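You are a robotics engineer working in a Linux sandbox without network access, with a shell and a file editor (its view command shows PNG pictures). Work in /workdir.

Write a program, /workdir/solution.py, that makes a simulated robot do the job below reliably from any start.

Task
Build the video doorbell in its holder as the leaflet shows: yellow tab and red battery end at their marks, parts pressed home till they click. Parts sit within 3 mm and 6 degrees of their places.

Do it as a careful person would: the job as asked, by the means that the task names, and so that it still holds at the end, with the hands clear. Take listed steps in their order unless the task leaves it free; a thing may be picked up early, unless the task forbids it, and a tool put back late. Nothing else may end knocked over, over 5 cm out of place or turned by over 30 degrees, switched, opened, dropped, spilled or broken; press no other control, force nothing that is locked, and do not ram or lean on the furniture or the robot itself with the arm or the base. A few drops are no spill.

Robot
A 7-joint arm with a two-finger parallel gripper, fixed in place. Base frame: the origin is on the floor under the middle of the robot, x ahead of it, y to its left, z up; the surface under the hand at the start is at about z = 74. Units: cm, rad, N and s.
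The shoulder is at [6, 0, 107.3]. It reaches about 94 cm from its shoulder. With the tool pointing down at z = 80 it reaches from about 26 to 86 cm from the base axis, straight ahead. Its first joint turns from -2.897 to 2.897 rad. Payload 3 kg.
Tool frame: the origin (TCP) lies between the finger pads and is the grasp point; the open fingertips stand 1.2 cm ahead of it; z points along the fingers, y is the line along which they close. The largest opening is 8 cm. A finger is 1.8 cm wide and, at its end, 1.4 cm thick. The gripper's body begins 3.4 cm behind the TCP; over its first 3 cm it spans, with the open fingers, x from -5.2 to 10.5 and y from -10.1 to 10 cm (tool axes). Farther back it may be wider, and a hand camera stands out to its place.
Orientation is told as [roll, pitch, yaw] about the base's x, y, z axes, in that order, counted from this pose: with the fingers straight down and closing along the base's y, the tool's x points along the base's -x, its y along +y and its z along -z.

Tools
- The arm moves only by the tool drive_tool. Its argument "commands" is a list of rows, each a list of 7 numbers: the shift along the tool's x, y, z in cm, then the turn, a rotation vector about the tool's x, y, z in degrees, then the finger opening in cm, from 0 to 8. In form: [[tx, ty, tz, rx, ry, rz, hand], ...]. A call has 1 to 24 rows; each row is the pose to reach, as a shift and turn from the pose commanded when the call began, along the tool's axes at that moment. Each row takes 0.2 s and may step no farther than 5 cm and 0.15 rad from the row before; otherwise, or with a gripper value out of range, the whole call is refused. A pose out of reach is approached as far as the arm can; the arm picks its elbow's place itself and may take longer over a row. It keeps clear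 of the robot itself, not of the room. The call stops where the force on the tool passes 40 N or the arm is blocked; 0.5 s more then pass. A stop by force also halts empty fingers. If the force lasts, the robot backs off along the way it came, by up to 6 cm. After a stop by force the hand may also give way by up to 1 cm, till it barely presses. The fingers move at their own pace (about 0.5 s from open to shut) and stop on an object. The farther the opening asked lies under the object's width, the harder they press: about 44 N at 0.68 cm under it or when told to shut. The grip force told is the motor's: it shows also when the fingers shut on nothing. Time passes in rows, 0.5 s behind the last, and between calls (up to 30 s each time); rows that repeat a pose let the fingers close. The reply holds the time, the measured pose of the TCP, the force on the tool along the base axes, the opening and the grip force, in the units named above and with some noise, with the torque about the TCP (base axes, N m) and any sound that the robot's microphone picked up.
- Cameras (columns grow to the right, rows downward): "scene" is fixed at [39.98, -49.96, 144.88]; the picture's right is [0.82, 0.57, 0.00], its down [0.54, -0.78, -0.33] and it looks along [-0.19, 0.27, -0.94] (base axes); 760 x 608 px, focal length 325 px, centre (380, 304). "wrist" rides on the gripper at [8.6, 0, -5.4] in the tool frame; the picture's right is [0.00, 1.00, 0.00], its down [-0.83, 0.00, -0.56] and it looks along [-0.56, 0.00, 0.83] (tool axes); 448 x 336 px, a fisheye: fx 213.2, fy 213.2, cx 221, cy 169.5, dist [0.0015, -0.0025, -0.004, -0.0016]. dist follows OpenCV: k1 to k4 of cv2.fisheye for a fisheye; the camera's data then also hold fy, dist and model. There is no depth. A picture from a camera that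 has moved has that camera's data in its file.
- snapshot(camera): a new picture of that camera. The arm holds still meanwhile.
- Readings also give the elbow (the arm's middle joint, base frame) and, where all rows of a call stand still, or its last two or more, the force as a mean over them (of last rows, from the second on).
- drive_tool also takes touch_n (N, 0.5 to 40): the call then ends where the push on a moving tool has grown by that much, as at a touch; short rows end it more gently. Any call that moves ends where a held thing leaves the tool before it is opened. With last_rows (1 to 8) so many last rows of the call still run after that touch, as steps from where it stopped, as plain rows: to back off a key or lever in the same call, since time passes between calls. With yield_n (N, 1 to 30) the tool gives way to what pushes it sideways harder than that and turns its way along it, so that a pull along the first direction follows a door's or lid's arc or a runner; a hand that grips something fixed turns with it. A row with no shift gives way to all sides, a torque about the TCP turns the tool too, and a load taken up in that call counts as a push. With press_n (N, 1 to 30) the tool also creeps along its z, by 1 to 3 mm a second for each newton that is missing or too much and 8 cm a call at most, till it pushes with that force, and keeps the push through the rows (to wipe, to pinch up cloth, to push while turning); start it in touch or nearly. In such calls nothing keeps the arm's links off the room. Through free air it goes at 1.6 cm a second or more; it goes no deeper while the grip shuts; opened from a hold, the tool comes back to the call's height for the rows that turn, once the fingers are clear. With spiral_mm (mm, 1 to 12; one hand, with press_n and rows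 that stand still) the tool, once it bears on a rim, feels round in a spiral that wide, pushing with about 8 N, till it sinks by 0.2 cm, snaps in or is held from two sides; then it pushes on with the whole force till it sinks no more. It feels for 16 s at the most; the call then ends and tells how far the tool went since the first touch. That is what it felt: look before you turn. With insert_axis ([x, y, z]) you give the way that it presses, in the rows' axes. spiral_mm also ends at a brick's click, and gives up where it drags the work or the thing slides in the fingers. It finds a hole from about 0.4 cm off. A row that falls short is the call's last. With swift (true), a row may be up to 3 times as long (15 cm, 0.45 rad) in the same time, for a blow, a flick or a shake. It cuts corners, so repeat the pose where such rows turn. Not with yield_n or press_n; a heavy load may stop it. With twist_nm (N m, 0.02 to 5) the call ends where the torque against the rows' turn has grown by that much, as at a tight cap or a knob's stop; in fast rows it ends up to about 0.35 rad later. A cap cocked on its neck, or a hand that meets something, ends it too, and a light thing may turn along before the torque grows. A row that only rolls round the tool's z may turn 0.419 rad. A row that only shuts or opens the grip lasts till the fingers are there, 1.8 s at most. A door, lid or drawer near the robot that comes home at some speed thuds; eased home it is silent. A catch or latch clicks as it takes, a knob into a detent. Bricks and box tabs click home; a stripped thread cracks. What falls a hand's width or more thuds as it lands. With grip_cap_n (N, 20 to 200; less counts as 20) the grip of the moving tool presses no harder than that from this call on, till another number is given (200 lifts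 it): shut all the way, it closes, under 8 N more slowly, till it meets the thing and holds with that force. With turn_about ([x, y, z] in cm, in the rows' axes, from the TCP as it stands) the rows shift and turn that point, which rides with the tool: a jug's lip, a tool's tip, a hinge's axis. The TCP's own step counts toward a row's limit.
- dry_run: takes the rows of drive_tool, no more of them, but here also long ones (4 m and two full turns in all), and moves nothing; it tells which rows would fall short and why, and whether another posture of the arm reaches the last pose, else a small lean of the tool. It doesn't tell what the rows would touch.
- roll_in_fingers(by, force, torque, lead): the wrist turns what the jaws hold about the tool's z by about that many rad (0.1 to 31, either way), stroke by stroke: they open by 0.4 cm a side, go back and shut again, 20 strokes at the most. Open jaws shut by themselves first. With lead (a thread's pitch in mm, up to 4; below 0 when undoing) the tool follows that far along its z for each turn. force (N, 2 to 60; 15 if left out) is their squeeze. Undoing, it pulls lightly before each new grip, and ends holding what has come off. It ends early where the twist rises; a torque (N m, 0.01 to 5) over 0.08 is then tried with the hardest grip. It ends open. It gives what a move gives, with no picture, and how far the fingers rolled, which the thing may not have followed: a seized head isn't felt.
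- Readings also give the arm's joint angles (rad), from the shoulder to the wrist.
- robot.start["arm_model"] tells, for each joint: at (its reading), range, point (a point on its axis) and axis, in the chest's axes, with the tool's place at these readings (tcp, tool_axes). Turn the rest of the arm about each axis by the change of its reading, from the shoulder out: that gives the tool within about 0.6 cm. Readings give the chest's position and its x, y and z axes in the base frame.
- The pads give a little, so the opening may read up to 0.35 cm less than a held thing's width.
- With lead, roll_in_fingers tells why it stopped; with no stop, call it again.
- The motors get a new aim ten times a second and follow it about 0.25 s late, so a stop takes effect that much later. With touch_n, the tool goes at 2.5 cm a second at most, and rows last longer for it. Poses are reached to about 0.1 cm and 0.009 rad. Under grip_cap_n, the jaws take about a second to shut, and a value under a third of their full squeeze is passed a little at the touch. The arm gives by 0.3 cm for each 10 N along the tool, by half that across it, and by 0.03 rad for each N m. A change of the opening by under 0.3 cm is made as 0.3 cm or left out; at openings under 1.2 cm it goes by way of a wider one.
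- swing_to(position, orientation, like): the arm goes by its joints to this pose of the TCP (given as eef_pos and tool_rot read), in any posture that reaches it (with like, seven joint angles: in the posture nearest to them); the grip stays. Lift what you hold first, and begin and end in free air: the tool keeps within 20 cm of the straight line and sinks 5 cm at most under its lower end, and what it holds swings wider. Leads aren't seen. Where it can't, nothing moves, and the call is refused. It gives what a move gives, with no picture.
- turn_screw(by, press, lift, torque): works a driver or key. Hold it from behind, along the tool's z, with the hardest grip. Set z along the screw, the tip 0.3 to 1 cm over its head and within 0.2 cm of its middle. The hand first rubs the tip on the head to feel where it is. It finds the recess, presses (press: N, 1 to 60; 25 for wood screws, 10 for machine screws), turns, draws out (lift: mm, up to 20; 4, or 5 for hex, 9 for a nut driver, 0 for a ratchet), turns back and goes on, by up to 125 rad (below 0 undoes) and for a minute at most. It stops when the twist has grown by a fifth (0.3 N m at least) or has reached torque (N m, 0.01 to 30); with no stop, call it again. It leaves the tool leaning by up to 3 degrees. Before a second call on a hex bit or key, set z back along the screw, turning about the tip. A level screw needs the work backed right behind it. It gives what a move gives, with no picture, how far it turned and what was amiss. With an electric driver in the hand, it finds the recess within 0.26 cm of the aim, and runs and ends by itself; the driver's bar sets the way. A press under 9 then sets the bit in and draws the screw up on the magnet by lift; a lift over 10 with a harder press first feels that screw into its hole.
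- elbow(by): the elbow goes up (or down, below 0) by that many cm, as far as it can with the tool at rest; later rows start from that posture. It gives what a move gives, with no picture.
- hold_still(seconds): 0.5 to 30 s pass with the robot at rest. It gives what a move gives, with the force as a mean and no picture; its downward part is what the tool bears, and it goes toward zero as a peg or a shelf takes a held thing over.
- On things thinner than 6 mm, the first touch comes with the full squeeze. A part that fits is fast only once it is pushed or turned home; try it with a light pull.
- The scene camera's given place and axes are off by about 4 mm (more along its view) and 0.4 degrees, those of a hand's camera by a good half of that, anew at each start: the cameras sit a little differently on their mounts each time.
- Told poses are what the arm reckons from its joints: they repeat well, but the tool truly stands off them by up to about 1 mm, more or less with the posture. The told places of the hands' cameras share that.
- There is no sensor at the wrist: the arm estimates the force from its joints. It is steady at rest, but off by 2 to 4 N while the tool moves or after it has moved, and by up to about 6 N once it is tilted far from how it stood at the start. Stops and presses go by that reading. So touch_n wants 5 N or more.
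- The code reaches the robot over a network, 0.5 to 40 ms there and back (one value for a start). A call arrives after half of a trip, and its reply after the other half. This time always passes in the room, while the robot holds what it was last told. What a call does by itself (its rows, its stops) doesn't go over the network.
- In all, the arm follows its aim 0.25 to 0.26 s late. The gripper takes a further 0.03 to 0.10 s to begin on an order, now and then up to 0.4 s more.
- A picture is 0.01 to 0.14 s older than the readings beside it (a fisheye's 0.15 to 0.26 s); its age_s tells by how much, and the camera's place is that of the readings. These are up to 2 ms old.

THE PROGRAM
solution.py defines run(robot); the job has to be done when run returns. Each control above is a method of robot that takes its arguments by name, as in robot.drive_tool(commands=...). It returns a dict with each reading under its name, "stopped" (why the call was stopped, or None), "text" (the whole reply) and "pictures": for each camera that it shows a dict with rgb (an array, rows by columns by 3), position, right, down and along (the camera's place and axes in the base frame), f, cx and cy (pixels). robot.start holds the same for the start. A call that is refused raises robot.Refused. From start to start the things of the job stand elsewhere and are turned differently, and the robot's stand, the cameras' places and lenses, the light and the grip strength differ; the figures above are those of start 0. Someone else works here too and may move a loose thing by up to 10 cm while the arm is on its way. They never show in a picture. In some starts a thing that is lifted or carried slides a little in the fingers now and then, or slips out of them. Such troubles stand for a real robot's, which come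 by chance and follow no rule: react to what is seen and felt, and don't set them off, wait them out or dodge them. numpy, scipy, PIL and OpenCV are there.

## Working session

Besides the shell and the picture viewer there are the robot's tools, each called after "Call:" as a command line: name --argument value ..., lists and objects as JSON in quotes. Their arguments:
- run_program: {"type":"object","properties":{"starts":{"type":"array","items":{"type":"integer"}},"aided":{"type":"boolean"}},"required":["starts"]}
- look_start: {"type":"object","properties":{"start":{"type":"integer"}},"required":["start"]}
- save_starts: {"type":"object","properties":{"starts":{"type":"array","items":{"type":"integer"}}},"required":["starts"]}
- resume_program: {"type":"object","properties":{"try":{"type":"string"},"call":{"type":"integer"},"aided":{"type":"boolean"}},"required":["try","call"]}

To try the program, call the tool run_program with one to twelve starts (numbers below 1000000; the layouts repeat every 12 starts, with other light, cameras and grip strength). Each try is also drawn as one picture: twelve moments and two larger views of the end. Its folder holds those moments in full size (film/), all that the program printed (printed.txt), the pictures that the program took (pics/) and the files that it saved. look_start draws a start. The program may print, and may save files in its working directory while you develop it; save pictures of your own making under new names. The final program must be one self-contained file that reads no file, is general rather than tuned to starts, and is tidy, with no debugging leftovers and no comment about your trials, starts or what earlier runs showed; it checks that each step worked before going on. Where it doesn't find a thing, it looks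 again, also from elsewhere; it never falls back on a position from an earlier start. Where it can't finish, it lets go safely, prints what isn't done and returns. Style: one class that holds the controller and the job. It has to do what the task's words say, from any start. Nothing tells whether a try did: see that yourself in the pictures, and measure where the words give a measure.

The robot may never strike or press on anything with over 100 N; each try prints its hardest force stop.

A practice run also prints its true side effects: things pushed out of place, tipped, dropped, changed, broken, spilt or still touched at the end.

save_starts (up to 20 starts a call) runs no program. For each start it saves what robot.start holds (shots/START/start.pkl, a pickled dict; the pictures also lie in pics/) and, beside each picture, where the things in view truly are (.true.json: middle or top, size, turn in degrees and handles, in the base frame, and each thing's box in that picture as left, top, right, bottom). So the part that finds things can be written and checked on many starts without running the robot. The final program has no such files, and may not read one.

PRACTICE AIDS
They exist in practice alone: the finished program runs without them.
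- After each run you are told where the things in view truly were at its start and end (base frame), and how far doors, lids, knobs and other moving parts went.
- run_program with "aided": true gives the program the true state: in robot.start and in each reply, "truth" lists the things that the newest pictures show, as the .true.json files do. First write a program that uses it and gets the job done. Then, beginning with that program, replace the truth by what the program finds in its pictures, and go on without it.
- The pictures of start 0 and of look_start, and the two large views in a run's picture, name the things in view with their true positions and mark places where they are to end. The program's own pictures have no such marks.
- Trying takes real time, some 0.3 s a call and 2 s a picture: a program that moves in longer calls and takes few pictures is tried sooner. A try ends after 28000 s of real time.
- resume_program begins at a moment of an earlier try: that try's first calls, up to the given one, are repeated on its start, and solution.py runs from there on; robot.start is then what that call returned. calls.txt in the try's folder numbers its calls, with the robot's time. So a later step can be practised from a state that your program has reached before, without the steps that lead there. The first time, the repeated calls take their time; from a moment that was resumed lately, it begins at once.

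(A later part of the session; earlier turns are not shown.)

```bash
cd /workdir; ls; wc -l src/* dev/*.py; cat src/a_head.py
```

```text
dev
pics
runs
shots
solution.py
src
start0
v
  171 src/a_head.py
  303 src/c_vision.py
   45 dev/base.py
   57 dev/c1.py
   10 dev/data.py
   17 dev/e1.py
   64 dev/e2.py
   59 dev/e3.py
   31 dev/e4.py
   29 dev/e5.py
   53 dev/geo.py
   73 dev/lib.py
   21 dev/m1.py
   31 dev/m2.py
   91 dev/meas.py
   10 dev/t1.py
   13 dev/t2.py
   16 dev/t3.py
   12 dev/t4.py
   18 dev/t5.py
   19 dev/t6.py
 1143 total
"""Builds the video doorbell in its holder, guided by the wrist camera and by touch.

Units are cm, rad and N.  A pose is a 4 x 4 matrix in the base frame.  The frame of a
thing has its origin in the middle of its underside, with z up; in the finished doorbell
all frames are parallel, and x points from the lens to the button.
"""
from types import SimpleNamespace as Record

import cv2
import numpy as np
from scipy.spatial.transform import Rotation

TABLE_Z = 74.0
TRAY_FLOOR = 0.8
SHOULDER = np.array([6.0, 0.0])
FINGERTIP = 1.2                                 # ahead of the TCP
TOOL_DOWN = np.diag([-1.0, 1.0, -1.0, 1.0])     # the tool's axes at roll = pitch = yaw = 0

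# Colours as (log G, log R/G, log B/G) relative to the lit table: name, middle and spread.
TRAY_TONE = (-0.2, 0.57, 0.1)
COLOURS = [
    ("ground", (-0.08, 0.0, 0.0), (0.2, 0.03, 0.04)),
    ("ground", (-0.7, -0.02, 0.02), (0.3, 0.035, 0.04)),
    ("tray", TRAY_TONE, (0.22, 0.06, 0.04)),
    ("tray", (-0.9, 0.57, 0.11), (0.4, 0.1, 0.06)),
    ("blend", (-0.1, 0.27, 0.09), (0.3, 0.12, 0.06)),
    ("dark", (-1.1, -0.07, 0.17), (0.4, 0.07, 0.06)),
    ("pale", (0.3, -0.07, 0.16), (0.3, 0.04, 0.045)),
    ("green", (-0.45, -0.44, -0.15), (0.25, 0.17, 0.1)),
    ("blue", (-0.25, -0.3, 0.6), (0.3, 0.2, 0.12)),
    ("teal", (-0.15, -0.4, 0.22), (0.35, 0.1, 0.05)),
    ("red", (-0.72, 0.95, 0.09), (0.22, 0.12, 0.09)),
    ("yellow", (0.05, 0.16, -0.24), (0.2, 0.05, 0.08)),
    ("yellow", (-0.2, 0.08, -0.65), (0.4, 0.08, 0.22)),
]
HUES, MEANS, SPREADS = (np.array(column) for column in zip(*COLOURS))
# How much a pixel of some colour speaks for a surface; colours not named count as -1, a blend as 0.
SURFACES = {
    "nothing": dict.fromkeys(HUES, 0),
    "vague": dict.fromkeys(HUES, 0),            # not even its border can be relied on
    "unknown": dict.fromkeys(HUES, 0),
    "around": {"ground": 0, "tray": 0, "red": -0.3},
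    "mirror": {"pale": 0.3, "ground": 0, "tray": 0, "red": 0, "dark": -0.2},
    "tray": {"tray": 1, "red": 0.7, "dark": 0, "pale": 0, "green": 0, "blue": 0, "teal": 0},
    "dark": {"dark": 1, "green": 0, "pale": -0.5},
    "glass": {"dark": 1, "teal": 0.7, "green": 0.3, "pale": 0},
    "pale": {"pale": 1, "dark": -0.5},
    "green": {"green": 1, "dark": 0, "yellow": 0, "teal": 0},
    "blue": {"blue": 1, "pale": 0, "teal": 0},
    "teal": {"teal": 1},
    "red": {"red": 1, "tray": -0.2},
    "yellow": {"yellow": 2, "green": -0.5},
    "print": {"pale": 1, "dark": 0.3, "green": 0.3, "blue": 0.3, "teal": 0.3},
}
LABELS = list(SURFACES)
VAGUE, AROUND, SOLID = (LABELS.index(name) for name in ("vague", "around", "tray"))
VOTES = np.float32([[{"blend": 0, **votes}.get(hue, -1) for votes in SURFACES.values()] for hue in HUES])


def frame(shift=(0, 0, 0), turn=(0, 0, 0)):
    """The pose with this origin and this rotation vector."""
    pose = np.eye(4)
    pose[:3, :3] = cv2.Rodrigues(np.array(turn, float))[0]
    pose[:3, 3] = shift
    return pose


def carry(pose, points):
    """Points given in a frame, told in the frame's parent."""
    return np.asarray(points) @ pose[:3, :3].T + pose[:3, 3]


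def unit(vectors):
    return vectors / np.maximum(np.linalg.norm(vectors, axis=-1, keepdims=True), 1e-9)


def wrap(angle):
    return (angle + np.pi) % (2 * np.pi) - np.pi


def block(half, heights, side, top=None, at=(0, 0), corner=0.05, hole=None):
    """An upright prism on a circle or a rounded rectangle.

    `hole` is (wall thickness, height of its floor).
    """
    if np.isscalar(half):
        half, corner = (half, half), half
    core = (np.array(half) - corner) * [[1, 1], [-1, 1], [-1, -1], [1, -1]]
    step = max(0.25, max(half) / 20)
    points, normals = [], []
    for k in range(4):
        start, end = core[k], core[(k + 1) % 4]
        arc = np.linspace(0, np.pi / 2, int(np.ceil(corner * np.pi / 2 / step)), endpoint=False)
        line = np.linspace(start, end, int(np.ceil(np.linalg.norm(end - start) / step)), endpoint=False)
        angles = k * np.pi / 2 + np.r_[arc, np.full(len(line), np.pi / 2)]
        normals.append(np.c_[np.cos(angles), np.sin(angles)])
        points.append(np.r_[np.tile(start, (len(arc), 1)), line] + corner * normals[-1] + at)
    points, normals = np.vstack(points), np.vstack(normals)
    if hole:
        wall, floor = hole
        hole = block(np.subtract(half, wall), (floor, heights[1]), side, top, at, max(corner - wall, 0.05))
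    return Record(rims=np.array([np.c_[points, np.full(len(points), z)] for z in heights]),
                  normals=np.c_[normals, np.zeros(len(normals))], half=np.array(half), corner=corner,
                  at=np.array(at), heights=heights, hole=hole,
                  side=LABELS.index(side), top=LABELS.index(top or side))


# The things as blocks, from the bottom up.
SHAPES = {
    "holder": [
        block((9.1, 4.01), (0, 0.83), "unknown", "pale", corner=0.2),
        block((7.54, 3.25), (0.88, 1.58), "unknown", "yellow", corner=1.99),
        block((6.94, 2.65), (1.58, 1.63), "glass", corner=1.4),
        block(0.15, (2.03, 2.04), "yellow", at=(-2.5, 1.4)),
        block(0.15, (2.03, 2.04), "yellow", at=(2.7, 1.4))],
    "tray": [
        block((11.6, 9.1), (-0.01, TRAY_FLOOR), "tray"),
        block((12.5, 10), (0, 1.7), "tray", hole=(0.9, TRAY_FLOOR))],
    "board": [
        block((6.09, 1.91), (0, 0.18), "green", corner=0.73),
        block((0.81, 0.44), (0.18, 0.19), "red", at=(-0.6, 1.3)),
        block(1.59, (0.2, 0.58), "dark", at=(-4.2, 0)),
        block(1.3, (0.58, 0.59), "vague", at=(-4.2, 0)),
        block((1.73, 1.9), (0.2, 0.63), "vague", at=(-0.6, 0), hole=(0.18, 0.2)),
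        block((0.8, 1.47), (0.2, 0.75), "vague", at=(1.9, -0.33), hole=(0.18, 0.2)),
        block(0.45, (0.2, 1.32), "pale", at=(4.2, 0))],
    "module": [
        block(1.26, (0, 0.85), "green"),
        block(1.24, (0.85, 1.0), "dark"),
        block(0.25, (0.86, 0.95), "yellow", at=(-1.05, -0.42)),
        block((0.68, 1.04), (1.0, 1.97), "dark", corner=0.68),
        block((0.5, 0.85), (1.97, 1.98), "vague", corner=0.5)],
    "battery": [
        block((1.43, 1.17), (0, 1.67), "blue", at=(0, -0.42)),
        block((1.43, 0.42), (0, 1.67), "red", at=(0, 1.17))],
    "speaker": [
        block((0.54, 1.11), (0, 1.58), "mirror", "pale"),
        block((0.38, 0.92), (1.62, 1.63), "dark", corner=0.38)],
    "button": [
        block(1.02, (0, 1.89), "mirror", "pale")],
    "light ring": [
        block(1.46, (0, 1.92), "teal"),
        block(1.32, (1.92, 2.45), "teal"),
        block(1.12, (2.47, 2.48), "unknown")],
    "seal": [
        block(1.3, (-0.02, -0.01), "around"),
        block(1.58, (0, 1.63), "dark", hole=(0.22, 0))],
    "cover": [
        block((6.79, 2.49), (0, 2.39), "mirror", "pale", corner=1.2),
        block(1.92, (2.42, 2.43), "dark", at=(-4.2, 0)),
        block(1.38, (2.42, 2.43), "unknown", at=(-4.2, 0)),
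        block(1.36, (2.36, 2.37), "unknown", at=(4.2, 0))],
    "bezel": [
        block(1.66, (0.35, 1.08), "dark", "glass")],
}
# The colour by which a thing is spotted, and the turn after which it looks the same (0 if round).
LOOKS = {
    "holder": ("yellow", np.pi), "tray": ("tray", np.pi), "board": ("green", 2 * np.pi),
    "module": ("dark", 2 * np.pi), "battery": ("blue", 2 * np.pi), "speaker": ("dark", np.pi),
    "button": ("pale", 0), "light ring": ("teal", 0), "seal": ("dark", 0),
    "cover": ("pale", 2 * np.pi), "bezel": ("dark", 0),
}

# A finger's sections along the tool: z, half width along x, inner and outer y from the pad.
FINGER = [(1.25, 0.95, -0.05, 1.45), (-0.9, 1.0, -0.05, 1.6), (-2.2, 1.1, 1.0, 3.0), (-3.6, 1.2, 0.3, 3.0)]


class Doorbell:
    def __init__(self):
        self.cast = None
        self.mount = np.eye(4)
```

```bash
cd /workdir; cat src/c_vision.py
```

```text
    # ------------------------------------------------------------------ pictures

    def develop(self, picture, tool, opening):
        """A wrist picture with its colours told relative to the table and to the local light."""
        rgb = picture["rgb"].astype(np.float32)
        logs = np.log(cv2.GaussianBlur(rgb, (0, 0), 0.7) + 8)
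        tones = np.dstack([logs[..., 1], logs[..., 0] - logs[..., 1], logs[..., 2] - logs[..., 1]])
        camera = frame(picture["position"])
        camera[:3, :3] = Rotation.from_matrix(np.c_[picture["right"], picture["down"], picture["along"]]).as_matrix()
        view = Record(camera=camera, tool=tool, opening=opening, dist=picture["dist"],
                      focus=np.array([picture["f"], picture["fy"]]), middle=np.array([picture["cx"], picture["cy"]]),
                      rgb=cv2.GaussianBlur(rgb, (0, 0), 0.6))
        view.usable = self.unhidden(view, rgb.shape[:2])
        if self.cast is None:
            self.cast = self.table_cast(tones[view.usable > 0])
        tones[..., 1:] -= self.cast
        light = tones[..., 0] + 0.12 * (tones[..., 1] > 0.3)
        ground = view.usable * ((np.linalg.norm(tones[..., 1:], axis=2) < 0.06)
                                | (np.linalg.norm(tones[..., 1:] - TRAY_TONE[1:], axis=2) < 0.08))
        level = np.median(light[ground > 0]) if ground.any() else np.median(light)
        for _ in range(2):
            weight = ground * (light > level - 0.35) + np.float32(1e-3) * (ground == 0)
            sums = cv2.resize(np.dstack([weight * np.where(ground, light, level), weight]).astype(np.float32),
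                              None, fx=0.25, fy=0.25, interpolation=cv2.INTER_AREA)
            sums = cv2.resize(cv2.GaussianBlur(sums, (0, 0), 6), light.shape[::-1])
            level = sums[..., 0] / sums[..., 1]
        tones[..., 0] -= level
        view.tones = tones
        return view

    @staticmethod
    def table_cast(tones):
        """The commonest hue among those that a khaki table can have."""
        counts, reds, blues = np.histogram2d(tones[:, 1], tones[:, 2], (np.arange(-0.1, 0.25, 0.01),
                                                                        np.arange(-0.4, -0.06, 0.01)))
        i, j = np.unravel_index(cv2.GaussianBlur(counts, (0, 0), 1.5).argmax(), counts.shape)
        near = np.linalg.norm(tones[:, 1:] - [reds[i], blues[j]], axis=1) < 0.05
        return np.median(tones[near, 1:], axis=0)

    def unhidden(self, view, size):
        """1 where the picture shows the room, 0 on the gripper and outside the fisheye's circle."""
        mask = np.zeros(size, np.uint8)
        cv2.circle(mask, tuple(int(x) for x in view.middle), int(1.07 * view.focus[0]), 1, -1)
        for sign in (-1, 1):
            for sections in (FINGER[:2], FINGER[1:3], FINGER[2:]):
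                corners = [(sx * x, sign * (view.opening / 2 + y), z) for z, x, *ys in sections
                           for y in ys for sx in (-1, 1)]
                pixels = self.project(view, carry(view.tool, corners)).astype(np.int32)
                cv2.fillConvexPoly(mask, cv2.convexHull(pixels), 0)
        edge = self.project(view, carry(view.tool, [(3.3, y, -3.3) for y in np.linspace(-12, 12, 13)]))
        cv2.fillPoly(mask, [np.r_[edge, [[size[1], size[0]], [0, size[0]]]].astype(np.int32)], 0)
        return mask.astype(np.float32)

    def eye(self, view):
        return (view.camera @ self.mount)[:3, 3]

    def project(self, view, points, mount=None):
        """The pixels at which points of the base frame appear."""
        camera = view.camera @ (self.mount if mount is None else mount)
        local = (points - camera[:3, 3]) @ camera[:3, :3]
        off_axis = np.maximum(np.hypot(local[..., 0], local[..., 1]), 1e-9)
        angle = np.arctan2(off_axis, local[..., 2])
        radius = angle * np.polyval([*view.dist[::-1], 1], np.minimum(angle, 1.3) ** 2)
        return view.middle + view.focus * local[..., :2] * (radius / off_axis)[..., None]

    @staticmethod
    def sample(image, pixels, interpolation=cv2.INTER_LINEAR):
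        return cv2.remap(image, pixels.astype(np.float32), None, interpolation)

    def grid(self, view, middle, reach, scale):
        """The pixels of a level square grid with `scale` cells a cm; its rows follow y."""
        ticks = np.arange(-int(reach * scale), int(reach * scale) + 1) / scale
        return self.project(view, middle + np.dstack(np.meshgrid(ticks, ticks, [0.0])))

    def colours(self, view, middle, reach, scale):
        """The share of each colour in the cells of a grid, 0 where they are hidden."""
        pixels = self.grid(view, middle, reach, scale)
        tones = self.sample(view.tones, pixels)
        distances = tones ** 2 @ SPREADS.T ** -2 - 2 * tones @ (MEANS / SPREADS ** 2).T + ((MEANS / SPREADS) ** 2).sum(1)
        shares = (1 + distances / 6) ** -4.5 / SPREADS.prod(1) ** 0.5
        return np.float32(shares / shares.sum(2, keepdims=True)) * self.sample(view.usable, pixels)[..., None]

    # ------------------------------------------------------------------ shapes in pictures

    @staticmethod
    def flatten(points, eye, middle, cells, scale):
        """Where points fall on a level grid around `middle`, seen from `eye`."""
        stretch = (eye[2] - middle[2]) / np.maximum(eye[2] - points[..., 2:], 1.0)
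        return (eye[:2] + (points[..., :2] - eye[:2]) * stretch - middle[:2]) * scale + cells

    def paint(self, shape, pose, eye, middle, reach, scale):
        """The surface labels that a thing in this pose casts on a grid."""
        cells = int(reach * scale)
        labels = np.zeros((2 * cells + 1, 2 * cells + 1), np.uint8)
        local_eye = carry(np.linalg.inv(pose), eye)

        def fill(outline, label):
            cv2.fillConvexPoly(labels, np.int32(outline * 16), label, shift=4)

        def rims(part):
            return self.flatten(carry(pose, part.rims), eye, middle, cells, scale).astype(np.float32)

        for part in sorted(shape, key=lambda b: (-abs(local_eye[2] - b.heights[0]), -np.hypot(*(local_eye[:2] - b.at)))):
            low, high = rims(part)
            beneath = labels.copy() if part.hole else None
            fill(cv2.convexHull(np.r_[low, high]), part.side)
            if local_eye[2] > part.heights[1]:
                fill(high, part.top)
            if part.hole and not part.heights[0] < local_eye[2] < part.heights[1]:
                low, high = (cv2.convexHull(rim) for rim in rims(part.hole))
                area, floor = cv2.intersectConvexConvex(low, high)
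                if area > 1:
                    gap = cv2.fillConvexPoly(np.zeros_like(labels), np.int32(floor * 16), 1, shift=4)
                    np.copyto(labels, beneath, where=gap > 0)
        width = 2 * int(np.ceil(0.35 * scale)) + 1
        grown = cv2.dilate(np.uint8(labels > 0), cv2.getStructuringElement(cv2.MORPH_ELLIPSE, (width, width)))
        labels[(grown > 0) & (labels == 0)] = AROUND
        return labels

    @staticmethod
    def span(shape):
        """The middle of a shape in its own frame, and the reach of a grid that holds its picture."""
        points = np.vstack([part.rims.reshape(-1, 3) for part in shape])
        height = points[:, 2].max()
        return np.array([0, 0, height / 2]), 1.08 * np.hypot(points[:, 0], points[:, 1]).max() + 0.8 * height + 0.4

    def match(self, shape, views, poses, slack, scale, tilting=False):
        """The pose, shifted level by up to `slack`, that the colours favour, and how well it agrees (up to 1)."""
        core, reach = self.span(shape)
        middle = carry(poses[0], core)
        margin = int(slack * scale)
        wide = (int(reach * scale) + margin + 0.5) / scale
        shares = [self.colours(view, middle, wide, scale) for view in views]
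        votes = [np.ascontiguousarray((share @ VOTES).transpose(2, 0, 1)) for share in shares]

        def rate(pose):
            total, masks = np.zeros((2 * margin + 1, 2 * margin + 1), np.float32), []
            for view, vote in zip(views, votes):
                labels = self.paint(shape, pose, self.eye(view), middle, reach, scale)
                masks.append(labels >= SOLID)
                for label in np.flatnonzero(np.bincount(labels.ravel())[AROUND:]) + AROUND:
                    total += cv2.matchTemplate(vote[label], np.float32(labels == label), cv2.TM_CCORR)
            _, score, _, cell = cv2.minMaxLoc(total)
            return score, pose, cell, masks

        best = max(map(rate, poses), key=lambda rated: rated[0])
        radius = reach - 1.6 * core[2]
        for step in (0.6, 0.3, 0.15) if tilting else ():
            for _ in range(4):
                pose, angle = best[1], min(step / radius, step / 2)
                changes = [frame((0, 0, sign * step)) @ pose for sign in (-1, 1)]
                changes += [pose @ frame(core, turn) @ frame(-core) for turn in angle * np.r_[np.eye(3), -np.eye(3)]]
                best = max([best, *map(rate, changes)], key=lambda rated: rated[0])
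                if best[1] is pose:
                    break
        score, pose, (i, j), masks = best
        seen = sum(share[j:j + len(mask), i:i + len(mask)][mask].sum() for share, mask in zip(shares, masks))
        whole = np.mean([mask.sum() for mask in masks])
        return Record(pose=frame(((i - margin) / scale, (j - margin) / scale, 0)) @ pose,
                      agreement=score / max(seen, 0.6 * whole, 1), area=score / max(seen, 1) * whole / scale ** 2)

    def borders(self, shape, pose, view):
        """Points and tangents (own frame) of the colour borders that a view should show, and the colour steps."""
        eye = self.eye(view)
        local_eye = carry(np.linalg.inv(pose), eye)
        points, tangents, owners = [], [], []
        for part, sign in [(part, 1) for part in shape] + [(part.hole, -1) for part in shape if part.hole]:
            facing = sign * ((local_eye - part.rims[0]) * part.normals).sum(1) > 0
            along = np.cross([0, 0, 1.0], part.normals)
            tall = np.ptp(part.heights) > 0.1
            pieces = [(part.rims[0], along, (facing & tall) | (local_eye[2] < part.heights[0])),
                      (part.rims[1], along, facing | (local_eye[2] > part.heights[1]))]
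            if np.ptp(part.heights) > 0.5 and sign > 0:
                pieces += [(part.rims[0] + share * (part.rims[1] - part.rims[0]), 0 * along + [0, 0, 1],
                            facing != np.roll(facing, 1)) for share in (0.2, 0.4, 0.6, 0.8)]
            for rim, tangent, visible in pieces:
                points.append(rim[visible])
                tangents.append(tangent[visible])
                owners.append(np.tile([part.side, part.top], (visible.sum(), 1)))
        points, tangents, owners = np.vstack(points), np.vstack(tangents), np.vstack(owners)

        core, reach = self.span(shape)
        middle, scale = carry(pose, core), min(24, 210 / reach)
        labels = self.paint(shape, pose, eye, middle, reach, scale)
        cells, ahead = (self.flatten(carry(pose, x), eye, middle, len(labels) // 2, scale)
                        for x in (points, points + 0.01 * tangents))
        across = unit(ahead - cells)[:, ::-1] * [1, -1]
        sides = np.stack([self.sample(labels, (cells + sign * 1.8 * across)[None], cv2.INTER_NEAREST)[0]
                          for sign in (1, -1)], axis=1)
        keep = ((sides[:, 0] != sides[:, 1]) & (sides.max(1) >= SOLID) & (sides != VAGUE).all(1)
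                & (sides[:, :, None] == owners[:, None]).any((1, 2)))

        pixels = self.grid(view, middle, reach, scale / 3)
        labels = cv2.resize(labels, pixels.shape[:2], interpolation=cv2.INTER_NEAREST_EXACT)
        rgb, usable = self.sample(view.rgb, pixels), self.sample(view.usable, pixels) > 0.99
        tints = np.full((len(LABELS), 3), np.nan)
        for label in np.unique(labels[usable & (labels >= SOLID)]):
            tints[label] = np.median(rgb[usable & (labels == label)], axis=0)
        return points[keep], tangents[keep], tints[sides[keep]]

    def trace(self, shape, pose, view, radius):
        """Finds a shape's borders within `radius` pixels: own points, pixels found, normals and weights."""
        points, tangents, tints = self.borders(shape, pose, view)
        pixels = self.project(view, carry(pose, points))
        along = unit(self.project(view, carry(pose, points + 0.01 * tangents)) - pixels)
        normals = along[:, ::-1] * [1, -1]
        steps = np.arange(-radius - 1.5, radius + 1.6, 0.5)
        lines = pixels[:, None] + steps[:, None] * normals[:, None]
        shown = self.sample(view.usable, lines).min(1) > 0.99 if len(points) else []
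        if not np.any(shown):
            return np.zeros((0, 3)), np.zeros((0, 2)), np.zeros((0, 2)), np.zeros(0)
        points, pixels, along, normals, lines, tints = (x[shown] for x in (points, pixels, along, normals, lines, tints))
        profiles = np.mean([self.sample(view.rgb, lines + side * along[:, None], cv2.INTER_CUBIC)
                            for side in (-1, 0, 1)], axis=0)
        tints = np.where(np.isnan(tints), profiles[:, [0, -1]], tints)
        change = tints[:, 1] - tints[:, 0]
        slopes = np.einsum("nsc,nc->ns", profiles[:, 2:] - profiles[:, :-2], unit(change))
        inner = slopes[:, 1:-1]
        peaks = inner * (inner >= slopes[:, 2:]) * (inner >= slopes[:, :-2]) * np.exp(-0.5 * (steps[2:-2] / radius) ** 2)
        rows, k = np.arange(len(points)), peaks.argmax(1)
        before, top, after = slopes[rows, k], slopes[rows, k + 1], slopes[rows, k + 2]
        offsets = steps[k + 2] + 0.25 * np.clip((before - after) / np.minimum(before - 2 * top + after, -1e-6), -1, 1)
        weights = (peaks.max(1) > 0) * np.clip((top - 1.5) / 10, 0, 1)
        return points, pixels + offsets[:, None] * normals, normals, weights

    def refine(self, shape, views, pose, spread, radii=(3, 2, 1.5, 1.5), calibrate=False):
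        """Fits a pose, and if asked the camera's mount, to the borders in the views.

        `spread` tells how far the given pose may be off along and about its own axes.
        Returns the pose and the share of the borders that were found where it puts them.
        """
        spread = np.r_[spread, [0.3] * 3 + [0.01] * 3] if calibrate else np.array(spread)
        state, mount = np.zeros(len(spread)), self.mount

        def unpack(x):
            return pose @ frame(x[:3], x[3:6]), mount @ frame(x[6:9], x[9:]) if calibrate else mount

        def misses(x):
            trial, trial_mount = unpack(x)
            return np.concatenate([((self.project(view, carry(trial, points), trial_mount) - found) * normals).sum(1)
                                   for view, (points, found, normals, _) in zip(views, traces)])

        for radius in radii:
            traces = [self.trace(shape, unpack(state)[0], view, radius) for view in views]
            trust = np.concatenate([trace[3] for trace in traces])
            miss = misses(state)
            slope = np.column_stack([(misses(state + 1e-4 * axis) - miss) / 1e-4 for axis in np.eye(len(state))])
            for _ in range(4):
                weights = trust / (1 + (miss / (0.3 * radius)) ** 2)
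                step = np.linalg.solve(slope.T * weights @ slope + np.diag(spread ** -2.0),
                                       -slope.T @ (weights * miss) - state / spread ** 2)
                state, miss = state + step, miss + slope @ step
            self.mount = unpack(state)[1]
        return unpack(state)[0], np.sum((trust > 0) & (np.abs(miss) < 1)) / max(len(miss), 10)

    # ------------------------------------------------------------------ finding things

    def sharpness(self, view, points):
        """How well a view shows these places of the table: best from close by and from straight above."""
        rays = self.eye(view) - points
        return rays[..., 2] ** 4 / (rays ** 2).sum(-1) ** 3

    def mosaic(self, views, middle, reach, scale=3):
        """The colours around a place, each cell mainly from the view that shows it best."""
        middle = np.array([middle[0], middle[1], TABLE_Z + 1.5])
        ticks = np.arange(-int(reach * scale), int(reach * scale) + 1) / scale
        places = middle + np.dstack(np.meshgrid(ticks, ticks, [0.0]))
        total = sum(self.colours(view, middle, reach, scale) * self.sharpness(view, places)[..., None] ** 3
                    for view in views)
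        shares = np.float32(total / np.maximum(total.sum(2, keepdims=True), 1e-30))
        return Record(views=views, places=places, scale=scale,
                      shares={hue: shares[..., HUES == hue].sum(2) for hue in HUES})

    def spots(self, name, mosaic):
        """The places where a thing's colour gathers, the likeliest first."""
        size = np.prod(SHAPES[name][0].half) ** 0.5 * mosaic.scale
        share = mosaic.shares[LOOKS[name][0]]
        gathered = cv2.GaussianBlur(share, (0, 0), 0.8 * size)
        ground = cv2.GaussianBlur(mosaic.shares["ground"] + mosaic.shares["tray"], (0, 0), 1.3 * size + 3)
        peaks = (gathered == cv2.dilate(gathered, np.ones((5, 5)))) & (gathered > 0.04) & (ground > 0.2)
        return mosaic.places[peaks][np.argsort(-(gathered * ground)[peaks])]

    def best_views(self, views, place, count):
        """The views that show a place best."""
        patch = place + np.dstack(np.meshgrid([-1.5, 0, 1.5], [-1.5, 0, 1.5], [0.0]))
        worth = [self.sharpness(view, place) * self.sample(view.usable, self.project(view, patch)).mean() ** 4
                 for view in views]
        return [views[k] for k in np.argsort(worth)[::-1][:count] if worth[k] >= 0.1 * max(worth)]

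    def recognise(self, name, views, place, postures=(np.eye(4),), tilting=False):
        """The best match of a thing near a place, in one of these postures on the table or in a tray."""
        shape, period = SHAPES[name], LOOKS[name][1]
        core, reach = self.span(shape)
        corners = np.vstack([part.rims.reshape(-1, 3) for part in shape]) - core
        poses = []
        for posture in postures:
            full = period if posture[2, 2] ** 2 > 0.9 else 2 * np.pi
            height = -carry(posture, corners)[:, 2].min()
            poses += [frame((place[0], place[1], TABLE_Z + level + height), (0, 0, yaw)) @ posture @ frame(-core)
                      for level in ((0, TRAY_FLOOR) if reach < 6 else (0.4 * (reach < 11),))
                      for yaw in np.linspace(0, full, max(1, int(full * reach)), endpoint=False)]
        return self.match(shape, views, poses, 0.5 + 0.35 * reach, min(10, 36 / reach), tilting)
```

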